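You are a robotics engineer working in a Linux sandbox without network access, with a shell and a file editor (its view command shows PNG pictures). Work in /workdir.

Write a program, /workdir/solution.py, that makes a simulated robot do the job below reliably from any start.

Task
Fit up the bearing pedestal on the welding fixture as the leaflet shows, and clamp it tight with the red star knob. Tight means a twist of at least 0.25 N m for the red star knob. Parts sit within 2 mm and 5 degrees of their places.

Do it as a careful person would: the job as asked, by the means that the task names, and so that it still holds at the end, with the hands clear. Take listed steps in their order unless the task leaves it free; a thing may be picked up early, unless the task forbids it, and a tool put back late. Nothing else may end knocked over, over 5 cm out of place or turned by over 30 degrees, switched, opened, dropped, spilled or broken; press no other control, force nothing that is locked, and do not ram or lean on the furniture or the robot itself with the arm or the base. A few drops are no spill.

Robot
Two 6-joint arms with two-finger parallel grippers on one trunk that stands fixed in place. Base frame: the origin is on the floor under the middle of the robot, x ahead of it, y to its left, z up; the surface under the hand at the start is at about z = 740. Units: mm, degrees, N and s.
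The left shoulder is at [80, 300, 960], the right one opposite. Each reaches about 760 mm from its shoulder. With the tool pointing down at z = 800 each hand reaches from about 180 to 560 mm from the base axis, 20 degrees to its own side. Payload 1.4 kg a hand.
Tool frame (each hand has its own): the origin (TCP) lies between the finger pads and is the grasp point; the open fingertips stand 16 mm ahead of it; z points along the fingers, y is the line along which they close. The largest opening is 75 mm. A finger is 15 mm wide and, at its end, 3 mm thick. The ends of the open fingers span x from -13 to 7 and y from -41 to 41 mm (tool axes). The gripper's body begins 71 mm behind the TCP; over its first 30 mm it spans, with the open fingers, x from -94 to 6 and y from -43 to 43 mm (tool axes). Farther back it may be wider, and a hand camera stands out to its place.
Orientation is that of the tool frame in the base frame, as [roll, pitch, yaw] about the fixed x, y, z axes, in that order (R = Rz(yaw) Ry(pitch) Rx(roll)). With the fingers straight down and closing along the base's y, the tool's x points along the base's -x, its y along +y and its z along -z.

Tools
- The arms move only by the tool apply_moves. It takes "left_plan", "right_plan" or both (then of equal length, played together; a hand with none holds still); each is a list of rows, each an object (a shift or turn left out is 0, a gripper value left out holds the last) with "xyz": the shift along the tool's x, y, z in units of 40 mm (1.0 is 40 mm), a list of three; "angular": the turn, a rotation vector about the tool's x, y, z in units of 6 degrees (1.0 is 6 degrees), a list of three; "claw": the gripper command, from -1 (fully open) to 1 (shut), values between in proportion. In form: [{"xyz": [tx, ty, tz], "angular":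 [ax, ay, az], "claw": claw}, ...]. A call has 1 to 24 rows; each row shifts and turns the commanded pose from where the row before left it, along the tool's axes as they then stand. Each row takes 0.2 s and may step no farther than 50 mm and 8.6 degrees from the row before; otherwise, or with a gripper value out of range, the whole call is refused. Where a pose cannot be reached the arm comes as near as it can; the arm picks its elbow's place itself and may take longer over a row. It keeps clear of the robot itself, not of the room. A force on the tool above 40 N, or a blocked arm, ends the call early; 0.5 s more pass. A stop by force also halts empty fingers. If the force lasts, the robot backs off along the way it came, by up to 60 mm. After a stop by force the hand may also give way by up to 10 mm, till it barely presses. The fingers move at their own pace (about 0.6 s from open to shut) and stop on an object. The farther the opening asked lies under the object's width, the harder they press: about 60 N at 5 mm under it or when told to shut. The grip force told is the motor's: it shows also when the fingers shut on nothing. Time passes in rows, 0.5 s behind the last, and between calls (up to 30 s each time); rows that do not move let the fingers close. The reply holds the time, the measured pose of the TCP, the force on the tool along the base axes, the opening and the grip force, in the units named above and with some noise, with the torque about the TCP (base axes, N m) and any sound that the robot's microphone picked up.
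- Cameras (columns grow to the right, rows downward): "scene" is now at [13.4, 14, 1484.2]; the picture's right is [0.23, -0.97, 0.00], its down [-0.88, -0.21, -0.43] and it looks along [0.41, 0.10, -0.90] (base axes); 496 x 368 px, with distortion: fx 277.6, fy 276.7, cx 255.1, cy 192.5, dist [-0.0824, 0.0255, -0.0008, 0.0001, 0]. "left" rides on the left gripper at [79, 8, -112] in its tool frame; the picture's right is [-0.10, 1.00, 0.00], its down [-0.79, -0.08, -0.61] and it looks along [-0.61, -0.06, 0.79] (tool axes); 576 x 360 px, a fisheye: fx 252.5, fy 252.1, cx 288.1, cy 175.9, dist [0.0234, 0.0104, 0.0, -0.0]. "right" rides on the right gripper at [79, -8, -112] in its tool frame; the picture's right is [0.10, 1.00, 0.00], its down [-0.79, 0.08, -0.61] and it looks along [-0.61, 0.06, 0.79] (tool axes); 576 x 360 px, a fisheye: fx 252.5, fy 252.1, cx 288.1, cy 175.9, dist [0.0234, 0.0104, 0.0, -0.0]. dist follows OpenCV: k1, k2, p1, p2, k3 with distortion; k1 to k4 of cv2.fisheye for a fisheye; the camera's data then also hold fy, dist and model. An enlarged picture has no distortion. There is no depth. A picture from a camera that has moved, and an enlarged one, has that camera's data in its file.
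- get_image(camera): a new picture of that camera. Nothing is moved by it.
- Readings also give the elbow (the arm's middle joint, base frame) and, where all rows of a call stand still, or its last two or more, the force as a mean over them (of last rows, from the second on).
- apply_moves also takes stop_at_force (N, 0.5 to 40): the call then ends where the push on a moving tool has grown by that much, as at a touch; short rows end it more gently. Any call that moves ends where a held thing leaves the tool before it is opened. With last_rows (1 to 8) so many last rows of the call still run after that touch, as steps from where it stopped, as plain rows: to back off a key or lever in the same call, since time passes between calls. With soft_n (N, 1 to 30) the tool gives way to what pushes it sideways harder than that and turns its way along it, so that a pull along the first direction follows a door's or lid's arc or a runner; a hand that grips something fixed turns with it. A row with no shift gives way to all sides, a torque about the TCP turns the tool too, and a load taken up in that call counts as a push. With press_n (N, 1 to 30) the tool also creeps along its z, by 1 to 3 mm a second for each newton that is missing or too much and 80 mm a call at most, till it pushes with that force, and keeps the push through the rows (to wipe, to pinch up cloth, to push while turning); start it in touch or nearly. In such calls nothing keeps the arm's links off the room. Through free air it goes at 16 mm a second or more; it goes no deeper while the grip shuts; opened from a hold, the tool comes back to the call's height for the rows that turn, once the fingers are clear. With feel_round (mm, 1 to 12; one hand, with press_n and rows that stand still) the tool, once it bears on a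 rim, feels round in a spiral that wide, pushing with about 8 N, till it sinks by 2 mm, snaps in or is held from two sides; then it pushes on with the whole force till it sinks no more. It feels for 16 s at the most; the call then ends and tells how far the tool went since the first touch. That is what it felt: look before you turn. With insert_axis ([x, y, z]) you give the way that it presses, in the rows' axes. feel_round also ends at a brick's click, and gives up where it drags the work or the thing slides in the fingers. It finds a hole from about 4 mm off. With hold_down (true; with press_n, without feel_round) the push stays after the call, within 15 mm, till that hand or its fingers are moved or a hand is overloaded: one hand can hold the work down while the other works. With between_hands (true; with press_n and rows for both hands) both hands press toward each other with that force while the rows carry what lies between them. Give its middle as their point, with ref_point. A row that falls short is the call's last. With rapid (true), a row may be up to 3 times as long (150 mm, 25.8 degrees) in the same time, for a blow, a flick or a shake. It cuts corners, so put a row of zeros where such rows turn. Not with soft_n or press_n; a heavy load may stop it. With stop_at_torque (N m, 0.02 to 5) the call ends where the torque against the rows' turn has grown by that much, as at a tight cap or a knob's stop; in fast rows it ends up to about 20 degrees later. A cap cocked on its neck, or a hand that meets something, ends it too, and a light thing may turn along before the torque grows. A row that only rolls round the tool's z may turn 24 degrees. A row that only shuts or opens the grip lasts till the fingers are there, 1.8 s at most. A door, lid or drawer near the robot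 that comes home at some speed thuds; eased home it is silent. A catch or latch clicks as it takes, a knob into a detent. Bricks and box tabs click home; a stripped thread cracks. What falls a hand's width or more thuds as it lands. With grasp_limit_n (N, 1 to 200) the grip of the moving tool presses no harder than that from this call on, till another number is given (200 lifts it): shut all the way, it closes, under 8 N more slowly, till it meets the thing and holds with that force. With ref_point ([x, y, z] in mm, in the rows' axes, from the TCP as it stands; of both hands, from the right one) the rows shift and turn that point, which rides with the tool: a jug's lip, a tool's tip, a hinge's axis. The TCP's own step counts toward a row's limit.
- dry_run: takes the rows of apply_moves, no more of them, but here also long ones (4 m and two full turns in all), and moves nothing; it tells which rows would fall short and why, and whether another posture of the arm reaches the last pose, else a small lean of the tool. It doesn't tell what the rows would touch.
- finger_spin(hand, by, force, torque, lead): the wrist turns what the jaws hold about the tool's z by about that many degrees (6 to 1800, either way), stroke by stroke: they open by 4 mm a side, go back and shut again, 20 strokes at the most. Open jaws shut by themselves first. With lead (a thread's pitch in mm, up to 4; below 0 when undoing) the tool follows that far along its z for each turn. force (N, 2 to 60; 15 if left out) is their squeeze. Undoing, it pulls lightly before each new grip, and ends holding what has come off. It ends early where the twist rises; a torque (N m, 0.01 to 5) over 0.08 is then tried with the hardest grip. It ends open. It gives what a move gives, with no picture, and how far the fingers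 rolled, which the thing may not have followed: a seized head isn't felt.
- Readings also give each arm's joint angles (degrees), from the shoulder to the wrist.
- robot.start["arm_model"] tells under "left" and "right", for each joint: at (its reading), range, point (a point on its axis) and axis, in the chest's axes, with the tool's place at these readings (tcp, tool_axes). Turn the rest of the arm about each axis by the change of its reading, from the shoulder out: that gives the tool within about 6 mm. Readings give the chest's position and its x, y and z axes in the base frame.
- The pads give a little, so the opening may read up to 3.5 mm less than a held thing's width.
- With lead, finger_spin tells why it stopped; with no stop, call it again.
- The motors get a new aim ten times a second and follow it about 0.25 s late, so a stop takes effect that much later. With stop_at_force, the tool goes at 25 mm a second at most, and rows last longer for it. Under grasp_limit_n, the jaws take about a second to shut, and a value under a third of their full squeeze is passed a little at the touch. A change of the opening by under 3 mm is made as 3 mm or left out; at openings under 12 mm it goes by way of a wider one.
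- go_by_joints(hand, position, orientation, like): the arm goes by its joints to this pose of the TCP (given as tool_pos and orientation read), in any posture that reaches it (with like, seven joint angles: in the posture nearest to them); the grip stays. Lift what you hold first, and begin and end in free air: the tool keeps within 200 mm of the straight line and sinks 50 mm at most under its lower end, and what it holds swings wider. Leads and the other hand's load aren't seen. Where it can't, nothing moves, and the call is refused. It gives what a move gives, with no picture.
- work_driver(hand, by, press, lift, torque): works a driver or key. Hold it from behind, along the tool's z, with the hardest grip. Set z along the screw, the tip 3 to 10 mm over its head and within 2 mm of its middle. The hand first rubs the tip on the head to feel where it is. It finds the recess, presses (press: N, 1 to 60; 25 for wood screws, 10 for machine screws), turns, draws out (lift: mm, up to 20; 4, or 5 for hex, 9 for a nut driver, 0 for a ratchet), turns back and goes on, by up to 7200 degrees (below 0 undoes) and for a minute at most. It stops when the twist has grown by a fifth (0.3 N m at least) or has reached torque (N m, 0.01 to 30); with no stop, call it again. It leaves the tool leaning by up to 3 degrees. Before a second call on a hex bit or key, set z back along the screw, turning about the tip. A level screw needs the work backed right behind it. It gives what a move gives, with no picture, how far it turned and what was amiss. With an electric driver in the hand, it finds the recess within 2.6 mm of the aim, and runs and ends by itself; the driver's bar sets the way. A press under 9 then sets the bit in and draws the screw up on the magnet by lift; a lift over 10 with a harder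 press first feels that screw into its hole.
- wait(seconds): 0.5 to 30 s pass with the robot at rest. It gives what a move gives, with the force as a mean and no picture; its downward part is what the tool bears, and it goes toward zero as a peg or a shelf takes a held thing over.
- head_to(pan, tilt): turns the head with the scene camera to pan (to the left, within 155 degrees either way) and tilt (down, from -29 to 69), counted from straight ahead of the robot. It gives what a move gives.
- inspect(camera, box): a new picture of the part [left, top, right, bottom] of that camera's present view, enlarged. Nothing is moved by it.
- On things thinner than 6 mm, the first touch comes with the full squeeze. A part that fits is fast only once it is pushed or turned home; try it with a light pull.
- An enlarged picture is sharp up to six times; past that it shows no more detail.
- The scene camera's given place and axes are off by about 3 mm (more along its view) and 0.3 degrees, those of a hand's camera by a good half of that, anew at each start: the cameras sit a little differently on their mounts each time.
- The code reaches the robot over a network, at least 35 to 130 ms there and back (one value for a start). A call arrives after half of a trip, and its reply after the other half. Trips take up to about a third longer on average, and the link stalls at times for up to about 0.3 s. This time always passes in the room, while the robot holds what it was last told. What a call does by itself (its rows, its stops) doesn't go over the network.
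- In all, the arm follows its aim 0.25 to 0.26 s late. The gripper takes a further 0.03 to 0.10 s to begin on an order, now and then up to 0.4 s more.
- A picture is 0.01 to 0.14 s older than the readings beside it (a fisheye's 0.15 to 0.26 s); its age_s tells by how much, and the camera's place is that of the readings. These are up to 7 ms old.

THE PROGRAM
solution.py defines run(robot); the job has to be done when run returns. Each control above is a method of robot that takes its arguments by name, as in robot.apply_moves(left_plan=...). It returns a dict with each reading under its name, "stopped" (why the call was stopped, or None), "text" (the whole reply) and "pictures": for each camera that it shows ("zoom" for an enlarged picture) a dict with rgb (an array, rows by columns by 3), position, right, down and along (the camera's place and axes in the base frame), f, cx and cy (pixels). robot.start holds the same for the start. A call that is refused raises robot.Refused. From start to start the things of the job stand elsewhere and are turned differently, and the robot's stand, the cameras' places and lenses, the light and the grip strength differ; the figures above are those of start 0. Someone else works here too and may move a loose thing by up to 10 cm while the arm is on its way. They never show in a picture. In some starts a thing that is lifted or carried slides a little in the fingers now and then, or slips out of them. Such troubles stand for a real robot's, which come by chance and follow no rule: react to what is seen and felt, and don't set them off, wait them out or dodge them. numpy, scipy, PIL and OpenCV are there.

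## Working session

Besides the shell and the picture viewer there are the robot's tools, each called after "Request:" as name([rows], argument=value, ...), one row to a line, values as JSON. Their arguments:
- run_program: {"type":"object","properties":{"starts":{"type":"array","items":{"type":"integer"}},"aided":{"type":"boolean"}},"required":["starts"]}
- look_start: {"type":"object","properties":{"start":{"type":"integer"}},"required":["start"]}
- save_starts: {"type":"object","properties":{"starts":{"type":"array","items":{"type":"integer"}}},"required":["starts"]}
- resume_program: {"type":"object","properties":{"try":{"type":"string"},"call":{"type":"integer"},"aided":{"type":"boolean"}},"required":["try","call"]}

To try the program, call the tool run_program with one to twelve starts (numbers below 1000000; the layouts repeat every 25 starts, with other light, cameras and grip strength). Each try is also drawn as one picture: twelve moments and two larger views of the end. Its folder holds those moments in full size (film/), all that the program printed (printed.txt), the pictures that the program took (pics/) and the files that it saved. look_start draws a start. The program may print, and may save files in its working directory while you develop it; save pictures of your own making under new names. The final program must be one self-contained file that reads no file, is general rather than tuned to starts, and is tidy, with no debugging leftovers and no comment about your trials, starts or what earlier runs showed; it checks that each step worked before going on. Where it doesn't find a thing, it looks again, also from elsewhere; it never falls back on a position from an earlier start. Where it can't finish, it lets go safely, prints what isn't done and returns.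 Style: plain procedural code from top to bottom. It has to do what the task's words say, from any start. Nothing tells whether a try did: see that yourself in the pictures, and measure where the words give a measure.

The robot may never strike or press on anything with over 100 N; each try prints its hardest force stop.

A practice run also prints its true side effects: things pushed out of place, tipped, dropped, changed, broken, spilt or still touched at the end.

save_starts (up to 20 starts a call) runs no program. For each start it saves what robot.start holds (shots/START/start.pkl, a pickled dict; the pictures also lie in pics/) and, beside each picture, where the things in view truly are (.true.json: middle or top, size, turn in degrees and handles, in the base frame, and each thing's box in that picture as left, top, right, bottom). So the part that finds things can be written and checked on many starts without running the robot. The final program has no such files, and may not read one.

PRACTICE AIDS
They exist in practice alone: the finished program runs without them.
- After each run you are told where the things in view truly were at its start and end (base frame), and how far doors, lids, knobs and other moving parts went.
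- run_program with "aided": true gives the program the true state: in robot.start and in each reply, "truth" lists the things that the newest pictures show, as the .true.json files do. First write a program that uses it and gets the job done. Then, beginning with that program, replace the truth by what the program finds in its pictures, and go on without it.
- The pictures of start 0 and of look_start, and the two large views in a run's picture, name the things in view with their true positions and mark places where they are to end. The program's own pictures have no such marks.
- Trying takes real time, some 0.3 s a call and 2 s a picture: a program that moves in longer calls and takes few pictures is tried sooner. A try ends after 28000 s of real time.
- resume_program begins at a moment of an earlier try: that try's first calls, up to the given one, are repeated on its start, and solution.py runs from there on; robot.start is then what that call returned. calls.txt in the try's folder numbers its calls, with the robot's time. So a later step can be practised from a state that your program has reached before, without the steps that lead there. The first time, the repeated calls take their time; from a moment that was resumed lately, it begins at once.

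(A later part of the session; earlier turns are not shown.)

```bash
cd /workdir && ls -la . dev && wc -l dev/*.py && cat build.sh
```

```text
.:
total 136
drwxr-xr-x 10 agent agent  4096 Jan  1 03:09 .
drwxr-xr-x 22 root  root   4096 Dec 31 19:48 ..
-rwxr-xr-x  1 agent agent   524 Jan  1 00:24 build.sh
drwxr-xr-x  2 agent agent  4096 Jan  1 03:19 dev
drwxr-xr-x  2 agent agent  4096 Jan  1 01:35 dev_024
drwxr-xr-x  2 agent agent  4096 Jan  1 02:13 dev_025
drwxr-xr-x  2 agent agent  4096 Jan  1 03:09 dev_027
drwxr-xr-x  2 agent agent  4096 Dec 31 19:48 pics
drwxr-xr-x 71 agent agent  4096 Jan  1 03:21 runs
drwxr-xr-x 22 agent agent  4096 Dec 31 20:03 shots
-rw-r--r--  1 agent agent 82989 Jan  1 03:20 solution.py
drwxr-xr-x  3 agent agent  4096 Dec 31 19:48 start0

dev:
total 172
drwxr-xr-x  2 agent agent  4096 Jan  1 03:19 .
drwxr-xr-x 10 agent agent  4096 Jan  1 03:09 ..
-rw-r--r--  1 agent agent  1871 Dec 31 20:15 base.py
-rw-r--r--  1 agent agent   672 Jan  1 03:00 cases.py
-rw-r--r--  1 agent agent  3506 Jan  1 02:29 dbg.py
-rw-r--r--  1 agent agent 13261 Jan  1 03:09 edge.py
-rwxr-xr-x  1 agent agent   253 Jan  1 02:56 ev.sh
-rw-r--r--  1 agent agent  5961 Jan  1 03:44 find.py
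-rw-r--r--  1 agent agent  2620 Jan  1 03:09 geo.py
-rw-r--r--  1 agent agent    92 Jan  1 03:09 head.py
-rw-r--r--  1 agent agent   911 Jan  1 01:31 ins.py
-rw-r--r--  1 agent agent  8656 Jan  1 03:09 job.py
-rw-r--r--  1 agent agent  5085 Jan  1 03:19 kin.py
-rw-r--r--  1 agent agent  4502 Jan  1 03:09 knob.py
-rw-r--r--  1 agent agent   967 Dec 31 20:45 layouts.py
-rw-r--r--  1 agent agent  1186 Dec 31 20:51 lib.py
-rw-r--r--  1 agent agent  2303 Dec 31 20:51 meas.py
-rw-r--r--  1 agent agent  6258 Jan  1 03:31 models.py
-rw-r--r--  1 agent agent   945 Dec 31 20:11 mont.py
-rw-r--r--  1 agent agent 10137 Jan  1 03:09 move.py
-rw-r--r--  1 agent agent   811 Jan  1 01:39 names.py
-rw-r--r--  1 agent agent  1058 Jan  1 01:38 off.py
-rw-r--r--  1 agent agent 10304 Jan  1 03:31 plan.py
-rw-r--r--  1 agent agent   814 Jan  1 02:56 pp.py
-rw-r--r--  1 agent agent  1993 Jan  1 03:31 seek.py
-rw-r--r--  1 agent agent   204 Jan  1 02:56 show.sh
-rw-r--r--  1 agent agent  3376 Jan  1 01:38 top.py
-rw-r--r--  1 agent agent  6453 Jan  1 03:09 track.py
-rw-r--r--  1 agent agent   573 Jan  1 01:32 vm.py
   39 dev/base.py
    6 dev/cases.py
   63 dev/dbg.py
  287 dev/edge.py
  109 dev/find.py
   98 dev/geo.py
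    1 dev/head.py
   16 dev/ins.py
  185 dev/job.py
  100 dev/kin.py
   95 dev/knob.py
   17 dev/layouts.py
   11 dev/lib.py
   42 dev/meas.py
   95 dev/models.py
   17 dev/mont.py
  210 dev/move.py
   14 dev/names.py
   18 dev/off.py
  192 dev/plan.py
   14 dev/pp.py
   43 dev/seek.py
   92 dev/top.py
  148 dev/track.py
   11 dev/vm.py
 1923 total
#!/bin/bash
# no argument: the clean file. With "dev" or a file: debug wrappers (and that file) appended.
cd /workdir/dev
python3 - "$1" <<'P'
import re,sys,os,ast
s=''.join(open(f'/workdir/dev/{f}.py').read().rstrip()+'\n\n\n' for f in 'head geo edge models kin track find plan move seek job knob top'.split()).strip()+'\n'
a=sys.argv[1]
if a:
    s+=open('dbg.py').read()+(open(a).read() if os.path.exists(a) else '')
else:
    s=re.sub(r'(?m)^\s*?say\(.*\n','',s)
ast.parse(s)
open('/workdir/solution.py','w').write(s)
P
```

```bash
cd /workdir/dev && cat head.py geo.py edge.py
```

```text
"""Fits up the bearing pedestal on the welding fixture and clamps it with the star knob."""
import functools
import itertools

import cv2
import numpy as np
from scipy.spatial.transform import Rotation

# ---------------------------------------------------------------- poses


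def turn(vector):
    """Rotation matrix of a rotation vector in degrees."""
    return cv2.Rodrigues(np.radians(np.array(vector, float)))[0]


def turn_vector(R):
    return Rotation.from_matrix(R).as_rotvec(degrees=True)


def pose(p=(0, 0, 0), R=np.eye(3)):
    T = np.eye(4)
    T[:3, :3] = R
    T[:3, 3] = p
    return T


def flat_pose(x, y, z, yaw=0.0):
    return pose((x, y, z), turn((0, 0, yaw)))


def inv(T):
    return pose(-T[:3, :3].T @ T[:3, 3], T[:3, :3].T)


def carry(T, points):
    return np.asarray(points, float) @ T[:3, :3].T + T[:3, 3]


def nudged(T, step):
    """T shifted (mm) and turned (degrees) along and about its own axes."""
    return T @ pose(step[:3], turn(step[3:]))


def shifted(T, step):
    """T shifted and turned about its origin along the outer axes."""
    return pose(T[:3, 3] + step[:3], turn(step[3:]) @ T[:3, :3])


def raised(T, height):
    return pose((0, 0, height)) @ T


def gap(A, B):
    """Shift and turn from A to B in the outer frame."""
    return np.r_[B[:3, 3] - A[:3, 3], turn_vector(B[:3, :3] @ A[:3, :3].T)]


def yaw_of(T):
    return np.degrees(np.arctan2(T[1, 0], T[0, 0]))


def lean_of(T):
    return np.degrees(np.arccos(np.clip(T[2, 2], -1, 1)))


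def unit(v):
    return v / (np.linalg.norm(v, axis=-1, keepdims=True) + 1e-12)


norm = np.linalg.norm

# ---------------------------------------------------------------- cameras


def camera_pose(pic):
    u, _, vt = np.linalg.svd(np.column_stack([pic["right"], pic["down"], pic["along"]]))
    return pose(pic["position"], u @ vt)


def project(pic, P):
    """Pixels of points given in the camera's frame."""
    model = pic.get("model")
    if model == "fisheye":
        k = pic["dist"]
        r = np.hypot(P[..., 0], P[..., 1]) + 1e-9
        a = np.arctan2(r, P[..., 2])
        scale = a * (1 + k[0] * a**2 + k[1] * a**4 + k[2] * a**6 + k[3] * a**8) / r
        x, y = P[..., 0] * scale, P[..., 1] * scale
    else:
        z = np.maximum(P[..., 2], 1e-3)
        x, y = P[..., 0] / z, P[..., 1] / z
        if model == "radial":
            k1, k2, p1, p2, k3 = pic["dist"]
            s = np.minimum(x * x + y * y, 4.0)
            g = 1 + k1 * s + k2 * s**2 + k3 * s**3
            x, y = (x * g + 2 * p1 * x * y + p2 * (s + 2 * x * x),
                    y * g + 2 * p2 * x * y + p1 * (s + 2 * y * y))
    return np.stack([pic["f"] * x + pic["cx"], pic.get("fy", pic["f"]) * y + pic["cy"]], -1)
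# ---------------------------------------------------------------- solids
# A model is a list of prisms. A prism holds its edges, with the normals of the
# two faces that meet there, and a raster of its cross-section for hiding.

RASTER = 4.0


def circle(r, x=0.0, y=0.0, n=48):
    a = np.arange(n) * 2 * np.pi / n
    return np.column_stack([x + r * np.cos(a), y + r * np.sin(a)])


def oblong(w, d, x=0.0, y=0.0):
    return np.array([[-w, -d], [w, -d], [w, d], [-w, d]]) / 2 + (x, y)


def mirrored(half):
    """Closed outline from its right half, listed from the bottom up."""
    half = np.array(half, float)
    return np.vstack([half, half[::-1] * (-1, 1)])


def prism(outline, z0, z1, holes=(), narrowed=None, frame=np.eye(4), rims=(1, 1), bores=True):
    core = outline if narrowed is None else narrowed
    edges = []
    for k, loop in enumerate([outline] + [h[::-1] for h in holes]):
        n = len(loop)
        low = np.column_stack([loop, np.full(n, z0)])
        top = np.column_stack([loop if k else core, np.full(n, z1)])
        side = unit(np.cross(np.roll(low, -1, 0) - low, top - low))
        before = np.roll(side, 1, 0)
        up = np.tile([0.0, 0.0, 1.0], (n, 1))
        sharp = np.ones((n, 1))
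        if rims[1]:
            edges.append(np.hstack([top, np.roll(top, -1, 0), side, up, sharp]))
        if k == 0 or bores:
            if rims[0]:
                edges.append(np.hstack([low, np.roll(low, -1, 0), side, -up, sharp]))
            edges.append(np.hstack([low, top, side, before, (side * before).sum(1, keepdims=True) < 0.3]))
    e = np.vstack(edges)
    R = frame[:3, :3]
    e = np.hstack([carry(frame, e[:, :3]), carry(frame, e[:, 3:6]), e[:, 6:9] @ R.T, e[:, 9:12] @ R.T, e[:, 12:]])
    lo, hi = core.min(0), core.max(0)
    section = np.zeros(np.ceil((hi - lo) * RASTER).astype(int)[::-1] + 2, np.uint8)
    cv2.fillPoly(section, [np.round((p - lo) * RASTER).astype(np.int32) for p in [core, *holes]], 1)
    section = cv2.erode(section, np.ones((3, 3)), borderValue=0)
    return dict(edges=e, into=inv(frame), lo=np.r_[lo, z0] + 0.15, hi=np.r_[hi, z1] - 0.15, section=section)


def placed(model, T):
    """The model moved by T."""
    R = T[:3, :3]
    moved = []
    for s in model:
        e = s["edges"]
        e = np.hstack([carry(T, e[:, :3]), carry(T, e[:, 3:6]), e[:, 6:9] @ R.T, e[:, 9:12] @ R.T, e[:, 12:]])
        moved.append(dict(s, edges=e, into=s["into"] @ inv(T)))
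    return moved


def edge_points(model, spacing):
    """Points about so far apart along the model's sharp edges."""
    e = np.vstack([solid["edges"] for solid in model])
    e = e[e[:, 12] > 0]
    length = norm(e[:, 3:6] - e[:, :3], axis=1)
    total = np.cumsum(length)
    at = np.arange(0, total[-1], spacing)
    k = np.searchsorted(total, at)
    return e[k, 3:6] + ((total[k] - at) / length[k])[:, None] * (e[k, :3] - e[k, 3:6])


def inside(solid, q):
    """Whether points, given in the solid's own frame, lie in its cross-section."""
    cell = np.round((q[..., :2] - solid["lo"][:2] + 0.15) * RASTER).astype(int)
    h, w = solid["section"].shape
    return solid["section"][np.clip(cell[..., 1], 0, h - 1), np.clip(cell[..., 0], 0, w - 1)] > 0


def hidden(solids, eye, points):
    out = np.zeros(len(points), bool)
    for s in solids:
        p = carry(s["into"], points)
        d = carry(s["into"], eye) - p + 1e-9
        a, b = (s["lo"] - p) / d, (s["hi"] - p) / d
        near = np.maximum(np.minimum(a, b).max(1), 0.0)
        far = np.minimum(np.maximum(a, b).min(1), 1.0)
        k = np.flatnonzero((near < far) & ~out)
        if len(k):
            t = near[k, None] + (far - near)[k, None] * np.linspace(0, 1, 20)
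            out[k] = inside(s, p[k, None] + t[..., None] * d[k, None]).any(1)
    return out


def visible_edges(pic, model, seen_as, screens=(), spacing=5.0, margin=3):
    """Points on the model's visible edges, with the edges' directions.

    seen_as is the model's pose in the camera's frame; screens are solids in that frame."""
    eye = inv(seen_as)[:3, 3]
    e = np.vstack([s["edges"] for s in model])
    view = unit(eye - (e[:, :3] + e[:, 3:6]) / 2)
    f1, f2 = (view * e[:, 6:9]).sum(1), (view * e[:, 9:12]).sum(1)
    ids = np.flatnonzero(np.where(e[:, 12] > 0, np.maximum(f1, f2) > 0, f1 * f2 < 0))
    a, b = e[ids, :3], e[ids, 3:6]
    length = norm(project(pic, carry(seen_as, a)) - project(pic, carry(seen_as, b)), axis=1)
    total = np.cumsum(np.minimum(length, 1500))
    at = np.arange(spacing / 2, total[-1], spacing)
    k = np.searchsorted(total, at)
    part = 1 - (total[k] - at) / np.minimum(length, 1500)[k]
    points, along = a[k] + part[:, None] * (b - a)[k], unit(b - a)[k]
    P = carry(seen_as, points)
    uv = project(pic, P)
    h, w = pic["rgb"].shape[:2]
    ok = (P[:, 2] > 10) & (uv > margin).all(1) & (uv < (w - 1 - margin, h - 1 - margin)).all(1)
    ok[ok] = ~hidden(model, eye, points[ok])
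    ok[ok] = ~hidden(screens, np.zeros(3), P[ok])
    return points[ok], along[ok], ids[k][ok], part[ok]


# ---------------------------------------------------------------- fitting models to pictures


def tones(pic, blur):
    """The picture, smoothed, on a scale where dark and bright edges count alike."""
    if ("tones", blur) not in pic:
        pic["tones", blur] = cv2.GaussianBlur(np.sqrt(pic["rgb"].astype(np.float32) + 6), (0, 0), blur)
    return pic["tones", blur]


def across(pic, seen_as, points, along):
    uv = project(pic, carry(seen_as, points))
    t = unit(project(pic, carry(seen_as, points + 0.1 * along)) - uv)
    return uv, np.column_stack([-t[:, 1], t[:, 0]])


def levers(pic, seen_as, points, uv, normal):
    """How far edge points move across their edges for a step of the pose."""
    moved = [project(pic, carry(nudged(seen_as, d), points)) - uv for d in 0.01 * np.eye(6)]
    return np.column_stack([(m * normal).sum(1) * 100 for m in moved])


def worth(J):
    """Weights under which the few edge points that alone fix some part of the pose count for more."""
    own = ((J @ np.linalg.inv(J.T @ J + np.eye(6))) * J).sum(1)
    return own + 0.5 * own.mean()


def edge_profile(pic, uv, normal, reach, blur=0.8):
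    """Strength of the step in tone at each whole pixel along the normals."""
    s = np.arange(-reach - 1, reach + 2, dtype=np.float32)
    tangent = normal[:, ::-1] * (1, -1)
    total = 0
    for side in (-2, 0, 2):
        at = ((uv + side * tangent)[:, None] + s[None, :, None] * normal[:, None]).astype(np.float32)
        total = total + cv2.remap(tones(pic, blur), at, None, cv2.INTER_LINEAR, borderMode=cv2.BORDER_REPLICATE)
    return norm(total[:, 2:] - total[:, :-2], axis=2) / 3


def nearest_edges(pic, uv, normal, reach, floor=0.35):
    """Offset to the likeliest picture edge along each normal, and its weight."""
    g = edge_profile(pic, uv, normal, reach + 1)
    left, mid, right = g[:, :-2], g[:, 1:-1], g[:, 2:]
    s = np.arange(-reach, reach + 1)
    peak = (mid >= left) & (mid > right) & (mid > floor)
    merit = peak * mid / (mid + 3 * floor) / (1 + (s / (0.6 * reach)) ** 2)
    i, k = np.arange(len(uv)), merit.argmax(1)
    bend = np.minimum(left[i, k] - 2 * mid[i, k] + right[i, k], -1e-6)
    offset = s[k] + np.clip(0.5 * (left[i, k] - right[i, k]) / bend, -0.5, 0.5)
    return offset, peak[i, k] * mid[i, k] / (mid[i, k] + 2 * floor)


def edge_maps(pic, slack):
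    """For eight directions: how surely an edge of that direction lies within slack pixels."""
    if "sharp maps" not in pic:
        t = tones(pic, 1.0)
        gx, gy = cv2.Sobel(t, -1, 1, 0) / 4, cv2.Sobel(t, -1, 0, 1) / 4
        xx, xy, yy = (gx * gx).sum(2), (gx * gy).sum(2), (gy * gy).sum(2)
        pic["sharp maps"] = []
        for a in np.arange(8) * np.pi / 8:
            c, s = float(np.cos(a)), float(np.sin(a))
            power = np.maximum(c * c * xx + 2 * c * s * xy + s * s * yy, 0)
            m = np.maximum(np.sqrt(power) - 2 * np.sqrt(np.maximum(xx + yy - power, 0)) - 0.25, 0)
            pic["sharp maps"].append(m / (m + 0.5))
    if ("maps", slack) not in pic:
        disc = cv2.getStructuringElement(cv2.MORPH_ELLIPSE, (2 * slack - 1, 2 * slack - 1))
        wide = [cv2.GaussianBlur(cv2.dilate(m, disc), (0, 0), 0.5 * slack + 0.3) for m in pic["sharp maps"]]
        pic["maps", slack] = np.array([m - 0.6 * cv2.blur(m, (8 * slack + 15, 8 * slack + 15)) for m in wide])
    return pic["maps", slack]


def edge_score(maps, uv, normal, weights=None):
    """For each row of pixels, how well edges with these normals lie there."""
    way = np.round(np.arctan2(normal[..., 1], normal[..., 0]) * 8 / np.pi).astype(int) % 8
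    u, v = np.round(uv).astype(int).transpose(2, 0, 1)
    _, h, w = maps.shape
    seen = (u >= 0) & (u < w) & (v >= 0) & (v < h)
    return np.average(maps[way, v.clip(0, h - 1), u.clip(0, w - 1)] * seen, 1, weights)


def search(pic, model, guess, spread, screens=(), keep=3):
    """The poses near guess that best lay the model's edges on the picture's.

    spread is the guess's covariance along and about the model's axes."""
    points, along, _, _ = visible_edges(pic, model, guess, screens)
    if len(points) < 12:
        return [guess]
    points, along = points[::len(points) // 200 + 1], along[::len(points) // 200 + 1]
    uv, normal = across(pic, guess, points, along)
    root = np.linalg.cholesky(spread + 1e-8 * np.eye(6))
    wander = max(norm(project(pic, carry(nudged(guess, r), points)) - uv, axis=1).mean() for r in root.T)
    if wander < 1.5:
        return [guess]
    rng, weights = np.random.default_rng(0), worth(levers(pic, guess, points, uv, normal))
    z = rng.normal(size=(int(np.clip(200 * wander, 600, 4000)), 6)) * 1.3
    z[0] = 0
    for slack in [s for s in (10, 6, 3) if s < wander * 0.7] + [2, 1]:
        x = z @ root.T
        R = guess[:3, :3] @ Rotation.from_rotvec(x[:, 3:], degrees=True).as_matrix()
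        P = points @ R.transpose(0, 2, 1) + carry(guess, x[:, :3])[:, None]
        at = project(pic, P)
        t = project(pic, P + 0.1 * along @ R.transpose(0, 2, 1)) - at
        score = edge_score(edge_maps(pic, slack), at, t[..., ::-1] * (-1, 1), weights)
        order = np.argsort(0.003 * (z * z).sum(1) - score)
        best = []
        while len(order) and len(best) < 12:
            best.append(order[0])
            order = order[norm(at[order, ::10] - at[order[0], ::10], axis=2).mean(1) > 1.5 * slack]
        found = [nudged(guess, x[k]) for k in best[:keep]]
        sizes = rng.choice([0.3, 0.6, 1.2], size=(len(best), 120, 1)) * min(slack / wander, 0.6)
        sizes[:, 0] = 0
        z = (z[best][:, None] + sizes * rng.normal(size=(len(best), 120, 6))).reshape(-1, 6)
    return found


def step_between(A, B):
    """The step that nudges A into B."""
    D = inv(A) @ B
    return np.r_[D[:3, 3], turn_vector(D[:3, :3])]


def refine(pics, model, start, guess, spread, screens=(), reaches=(6, 4, 3, 2, 2)):
    """Fits the model to pictures taken from one place.

    Returns its pose, the information that the edges gave on it, and the share of its edges found."""
    S, prior = start, np.linalg.inv(spread + 1e-8 * np.eye(6))
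    info, share = np.zeros((6, 6)), 0.0
    for n, reach in enumerate(reaches):
        if n % 2 == 0:
            samples = [visible_edges(pic, model, S, screens, 4.0)[:2] for pic in pics]
        rows, misses, weights = [], [], []
        for pic, (points, along) in zip(pics, samples):
            if len(points):
                uv, normal = across(pic, S, points, along)
                offset, weight = nearest_edges(pic, uv, normal, reach)
                rows.append(levers(pic, S, points, uv, normal))
                misses.append(offset)
                weights.append(weight)
        if sum(map(len, misses)) < 12:
            return S, np.zeros((6, 6)), 0.0
        J, miss, weight = np.vstack(rows), np.concatenate(misses), np.concatenate(weights)
        pull, x = step_between(S, guess), np.zeros(6)
        for _ in range(6):
            w = weight / (1 + ((miss - J @ x) / (0.3 * reach)) ** 2) * min(1.0, 12 / np.sqrt(len(miss))) * 0.5
            info = (J.T * w) @ J
            x = np.linalg.solve(info + prior, (J.T * w) @ miss + prior @ pull)
        S = nudged(S, x)
        share = np.average((weight > 0) & (np.abs(miss - J @ x) < 1.2), weights=worth(J))
    return S, info, share


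def locate(pics, model, guess, spread, screens=()):
    """Searches the first picture for the model and refines the best finds on all."""
    fits = [refine(pics, model, S, guess, spread, screens) for S in search(pics[0], model, guess, spread, screens)]
    prior = np.linalg.inv(spread + 1e-8 * np.eye(6))
    return max(fits, key=lambda f: f[2] - 0.004 * step_between(guess, f[0]) @ prior @ step_between(guess, f[0]))


def adjoint(T):
    """Turns a step in the frame T into the same step in the outer frame."""
    R, (x, y, z) = T[:3, :3], T[:3, 3]
    lever = np.radians([[0, -z, y], [z, 0, -x], [-y, x, 0]])
    return np.block([[R, lever @ R], [np.zeros((3, 3)), R]])


def spread_of(shift, angle, about=np.eye(4)):
    """Covariance of a pose that may be off by these shifts and angles in the frame about."""
    A = adjoint(about) * np.r_[np.broadcast_to(shift, 3), np.broadcast_to(angle, 3)]
    return A @ A.T
```

```bash
cd /workdir/dev && cat models.py kin.py
```

```text
# ---------------------------------------------------------------- the things
# Each has its origin in the middle of its underside, x along its length and z up.
# The fixture's origin lies in its top face, with y pointing away from the robot.

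TABLE = 740.0
FIXTURE_HEIGHT = 35.5
STUD_TOP = 106.8
UPRIGHT = pose(R=turn((90, 0, 0)))


def star(lobe_at, lobe, core, n=120):
    a = np.arange(n) * 2 * np.pi / n
    b = (a + np.pi / 6) % (np.pi / 3) - np.pi / 6
    chord = lobe**2 - (lobe_at * np.sin(b)) ** 2
    r = np.maximum(np.where(chord > 0, lobe_at * np.cos(b) + np.sqrt(np.abs(chord)), 0), core)
    return np.column_stack([r * np.cos(a), r * np.sin(a)])


GRID = [circle(8.3, x, y) for x in (-100, -50, 0, 50, 100) for y in (-50, 0, 50) if x or y]
FIXTURE = [prism(oblong(250, 149.6), -FIXTURE_HEIGHT, 0, GRID, bores=False, rims=(0, 1)),
           prism(circle(22.1), 0, 10), prism(circle(4.85, n=36), 10, STUD_TOP, rims=(0, 1))]
PIN = [prism(circle(7.8), 0, 16.6, rims=(1, 0)), prism(circle(12), 16.6, 26.3),
       prism(circle(6), 26.3, 39, rims=(1, 0)), prism(circle(6), 39, 44, narrowed=circle(3.5), rims=(0, 1))]
FOOT = [prism(oblong(128, 58), 0, 6, [circle(7.2), circle(6.5, 50), circle(6.5, -50)]
              + [oblong(17.2, 7.2, x, y) for x in (-33, 33) for y in (-18, 18)])]
SIDE_PLATE = [prism(mirrored([(25, 5.5), (25, 0), (41, 0), (41, 5.5), (48, 5.5), (40, 53.5), (30.55, 53.5),
                              (30.55, 29.3), (23.45, 29.3), (23.45, 53.5), (13, 53.5), (13, 59)]),
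                    -3, 3, frame=UPRIGHT)]
WEB = [prism(mirrored([(14.5, 0), (14.5, 24.7), (21.5, 24.7), (21.5, 0), (29, 0), (29, 48)]), -3, 3, frame=UPRIGHT)]
TOP = [prism(oblong(80, 58), 0, 6, [circle(10.3), oblong(27.1, 7, 0, 18), oblong(27.1, 7, 0, -18)])]
BOSS = [prism(circle(10), 0, 5.3, [circle(6.2)], rims=(1, 0)), prism(circle(17), 5.3, 20.2),
        prism(circle(17), 20.2, 20.8, [circle(6.2)], circle(16.4), rims=(0, 1), bores=False)]
PAD = [prism(circle(20), 0, 9.3), prism(circle(20), 9.3, 9.9, [circle(6.2)], circle(19.4), rims=(0, 1), bores=False)]
KNOB = [prism(circle(11), 0, 13.3, [circle(6.2)], rims=(1, 0)), prism(star(16.1, 7.2, 16.3), 13.3, 24.5),
        prism(star(16.1, 7.2, 16.3), 24.5, 26, [circle(6.95)], star(16.1, 5.7, 14.8), rims=(0, 1), bores=False)]
RACK = [prism(oblong(120, 180), 0, 18.8, [oblong(98.8, 7.5, 0, 23), oblong(98.8, 7.5, 0, 69),
                                          oblong(61, 7.5, 0, -23), oblong(61, 7.5, 0, -69)], bores=False, rims=(0, 1))]
REST = [prism(oblong(100, 170), 0, 8, rims=(0, 1))] + [prism(oblong(10, 158, x), 8, 20, rims=(0, 1)) for x in (-31, 31)]
PIN_HOLDER = [prism(oblong(110, 50), 0, 22, [circle(8.7, -28.5), circle(8.7, 28.5)], bores=False)]
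TIP_HOLDER = [prism(oblong(60, 60), 0, 15), prism(circle(5.5), 15, 49, narrowed=circle(4))]
TRAY = [prism(oblong(100, 80), 0, 28)]

# What stands fixed on the bench with the fixture: its lugs, the welding gun and the leaning leaflets.
FITTINGS = ([prism(oblong(296, 26), -35, -22), prism(oblong(330, 80, -735, -90), -35, 120)]
            + [prism(oblong(1040, 300, -305, 338 + 12 * k), -35, 28 * k - 7) for k in range(10)])
# The plate that carries the arms, in the base frame, and the same with the berth that the hands give it.
STAND = [prism(oblong(400, 860, -38), 845, 868)]
STAND_BERTH = [prism(oblong(456, 900, -38), 845, 875)]

# Colours as log red/green, log green/blue and log brightness against the table, with their spread.
BLACK = (-0.02, -0.07, -0.95), (0.10, 0.10, 0.30)
STEEL = (-0.06, -0.09, -0.45), (0.05, 0.06, 0.40)
GREY = (-0.02, -0.04, -0.80), (0.06, 0.07, 0.55)
WOOD = (0.15, 0.22, -0.10), (0.07, 0.09, 0.40)
BRASS = (0.23, 0.85, -0.45), (0.13, 0.35, 1.00)
COPPER = (0.45, 0.38, -0.50), (0.15, 0.17, 0.80)
RED = (0.75, 0.03, -0.70), (0.22, 0.13, 0.60)
YELLOW = (0.17, 1.05, 0.10), (0.12, 0.35, 0.60)

# Name: model, colour, and the turn about z after which it looks the same (0 if it is round).
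THINGS = {
    "fixture": (FIXTURE, BLACK, 180), "rack": (RACK, WOOD, 360), "rest": (REST, STEEL, 360),
    "pin holder": (PIN_HOLDER, WOOD, 180), "tip holder": (TIP_HOLDER, WOOD, 90), "tray": (TRAY, YELLOW, 180),
    "first pin": (PIN, BRASS, 0), "second pin": (PIN, BRASS, 0), "foot plate": (FOOT, STEEL, 180),
    "first side plate": (SIDE_PLATE, STEEL, 180), "second side plate": (SIDE_PLATE, STEEL, 180),
    "first web": (WEB, STEEL, 180), "second web": (WEB, STEEL, 180), "top plate": (TOP, STEEL, 180),
    "boss": (BOSS, GREY, 0), "pad": (PAD, COPPER, 0), "knob": (KNOB, RED, 60),
}
MODEL, COLOUR, PERIOD = ({name: row[k] for name, row in THINGS.items()} for k in range(3))

# The ways in which each part can lie on a level top, upright first, and those in which a plate can lean on something.
FLAT, ROLLED, TURNED_OVER = np.eye(4), pose(R=turn((90, 0, 0))), pose(R=turn((180, 0, 0)))
PIN_ATTITUDES = [pose(R=turn((angle, 0, 0))) for angle in (0, 75, 90, 115)]
ATTITUDES = {
    "first pin": PIN_ATTITUDES, "second pin": PIN_ATTITUDES, "foot plate": [FLAT], "top plate": [FLAT],
    "first side plate": [FLAT, ROLLED], "second side plate": [FLAT, ROLLED], "first web": [FLAT, ROLLED],
    "second web": [FLAT, ROLLED], "boss": [FLAT, ROLLED, TURNED_OVER], "pad": [FLAT, ROLLED],
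    "knob": [FLAT, pose(R=turn((51, 0, 0))), pose(R=turn((45, 0, 0)) @ turn((0, 0, 30))), ROLLED, TURNED_OVER],
}
LEANS = [pose(R=turn(angle * np.r_[axis, 0])) for axis in circle(1, n=8) for angle in (12, 25, 40, 55, 72)]

# Where the plates wait, in their holders' frames.
HOMES = {
    "rack": {"first side plate": pose((0, 69, 5)), "second side plate": pose((0, 23, 5)),
             "first web": pose((0, -23, 5)), "second web": pose((0, -69, 5))},
    "rest": {"foot plate": pose((0, -48, 20)), "top plate": pose((0, 48, 20))},
}

# The leaflet's steps in their order, with each part's seat in the fixture's frame.
SEATS = {
    "first pin": pose((-50, 0, -16.6)), "second pin": pose((50, 0, -16.6)), "foot plate": pose((0, 0, 10)),
    "first side plate": pose((0, 18, 10.5)), "second side plate": pose((0, -18, 10.5)),
    "first web": flat_pose(-27, 0, 16, 90), "second web": flat_pose(27, 0, 16, 90),
    "top plate": pose((0, 0, 64)), "boss": pose((0, 0, 65.4)), "pad": pose((0, 0, 86.5)), "knob": pose((0, 0, 96.4)),
}
# ---------------------------------------------------------------- the arms

SIDE = {"left": 1.0, "right": -1.0}
OTHER = {"left": "right", "right": "left"}
UPPER_ARM, FOREARM, ELBOW_BEND, WRIST_LINK = 264.0, 252.2, 13.74, 74.0
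WRIST_TO_TCP = np.array([44.0, 0.0, 166.7])
JOINT_LOW = np.array([-148.0, -88.0, 2.0, -88.0, 2.0, -118.0])
JOINT_HIGH = np.array([173.0, 118.0, 175.0, 88.0, 178.0, 118.0])
DOWN = np.diag([-1.0, 1.0, -1.0])


def tool_pose(p, yaw=0.0, tilt=0.0):
    """Fingers down and closing level, swung by tilt towards the heading yaw."""
    return pose(p, turn((0, 0, yaw)) @ turn((0, -tilt, 0)) @ DOWN)


def tipped(hand, T, angle):
    """Poses (..., 4, 4) tipped about their origins, so that what points down swings away from the shoulder."""
    out = T[..., :3, 3] - (60.0, 300.0 * SIDE[hand], 0.0)
    turns = unit(np.cross(out, (0, 0, 1))) * np.asarray(angle)[..., None]
    R = Rotation.from_rotvec(turns.reshape(-1, 3), degrees=True).as_matrix().reshape(*turns.shape, 3)
    T = np.array(np.broadcast_to(T, (*turns.shape[:-1], 4, 4)))
    T[..., :3, :3] = R @ T[..., :3, :3]
    return T


def joints_for(hand, T, offsets=0.0):
    """Joint readings for tool poses (..., 4, 4), and how many degrees they keep from their limits."""
    R, side = T[..., :3, :3], SIDE[hand]
    wrist = T[..., :3, 3] - R @ WRIST_TO_TCP - (60.0, 300.0 * side, 960.0)
    swing = np.arctan2(wrist[..., 1], wrist[..., 0])
    out = np.stack([np.cos(swing), np.sin(swing), 0 * swing], -1)
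    left = np.stack([-np.sin(swing), np.cos(swing), 0 * swing], -1)
    z = R[..., 2]
    pitch = np.pi - np.arctan2((z * out).sum(-1), -z[..., 2])
    lean = np.arcsin(np.clip((z * left).sum(-1), -1, 1))
    roll = np.arctan2(-(R[..., 0] * left).sum(-1), (R[..., 1] * left).sum(-1))
    r = np.hypot(wrist[..., 0], wrist[..., 1]) - 20.0 - WRIST_LINK * np.sin(pitch)
    h = wrist[..., 2] - WRIST_LINK * np.cos(pitch)
    c = (r * r + h * h - UPPER_ARM**2 - FOREARM**2) / (2 * UPPER_ARM * FOREARM)
    bend = np.arccos(np.clip(c, -1, 0.985))
    shoulder = np.arctan2(r, h) - np.arctan2(FOREARM * np.sin(bend), UPPER_ARM + FOREARM * np.cos(bend))
    q = np.degrees(np.stack([-side * swing, shoulder, bend, pitch - shoulder - bend, side * lean, side * roll], -1))
    q += np.subtract((0, 0, ELBOW_BEND, -ELBOW_BEND, 90, 0), offsets)
    room = np.minimum(q - JOINT_LOW, JOINT_HIGH - q).min(-1)
    return q, np.minimum(room, np.degrees(bend) - 21 - 200 * np.maximum(c - 0.985, 0))


def tool_at(hand, q):
    """The tool's pose at these joint angles."""
    side = SIDE[hand]
    links = [((60, 300 * side, 960), (0, 0, -side), q[0]), ((20, 0, 0), (0, 1, 0), q[1]),
             ((0, 0, UPPER_ARM), (0, 1, 0), q[2] - ELBOW_BEND), ((0, 0, FOREARM), (0, 1, 0), q[3] + ELBOW_BEND),
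             ((0, 0, WRIST_LINK), (-side, 0, 0), q[4] - 90), ((0, 0, 0), (0, 0, -side), q[5])]
    T = np.eye(4)
    for shift, axis, angle in links:
        T = T @ pose(shift, turn(np.multiply(axis, angle)))
    return T @ pose(WRIST_TO_TCP)


# ---------------------------------------------------------------- the gripper, in the tool's frame

# Sections of a finger from its tip back: z, the span in x, and the span in y outside the opening.
FINGER = np.array([[16, -4.2, 6.1, 0.0, 2.7], [12, -7.7, 6.4, 0.0, 3.3], [2, -16.5, 6.6, 0.0, 5.0],
                   [-10, -27.8, 6.4, 0.8, 7.2], [-25, -40.9, 6.8, 1.6, 12.9], [-42, -56.1, 6.9, 2.6, 20.0],
                   [-56, -92.0, 8.0, 3.0, 25.0]])
# Boxes round the carriage, the body, the camera's stalk, the camera and the wrist: x, y and z spans.
HAND_BOXES = [((-96, 11), (-63, 63), (-87, -56)), ((-75, -13), (-31, 31), (-150, -87)),
              ((-13, 70), (-14, 14), (-126, -110)), ((69, 97), (-22, 22), (-131, -102)),
              ((-135, 0), (-50, 50), (-240, -150))]
CARRIAGE = [prism(oblong(103, 124, -42.5), -85, -58)]


def fingers(opening):
    solids = []
    for side in (1, -1):
        cuts = [np.column_stack([[x0, x1, x1, x0], side * (opening / 2 + np.array([y0, y0, y1, y1]))])[::side]
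                for _, x0, x1, y0, y1 in FINGER]
        solids += [prism(cuts[k + 1], FINGER[k + 1, 0], FINGER[k, 0], narrowed=cuts[k], rims=(0, k == 0))
                   for k in range(len(cuts) - 1)]
    return solids


def finger_section(z):
    return [np.interp(-z, -FINGER[:, 0], column) for column in FINGER.T[1:]]


@functools.cache
def hand_points(opening):
    """Points all over the gripper, for testing what it would touch."""
    points = []
    for z in np.arange(16, -57, -4):
        x0, x1, y0, y1 = finger_section(z)
        points += [(x, side * (opening / 2 + y), z)
                   for x in np.linspace(x0, x1, int((x1 - x0) / 8) + 3) for y in (y0, y1) for side in (1, -1)]
    for box, spacing in zip(HAND_BOXES, (7.5, 12, 10, 10, 25)):
        axes = [np.linspace(a, b, int((b - a) / spacing) + 2) for a, b in box]
        block = np.stack(np.meshgrid(*axes), -1).reshape(-1, 3)
        points += list(block[((block == block.min(0)) | (block == block.max(0)))[:, [0, 2]].any(1)])
    return np.array(points, np.float32)
```

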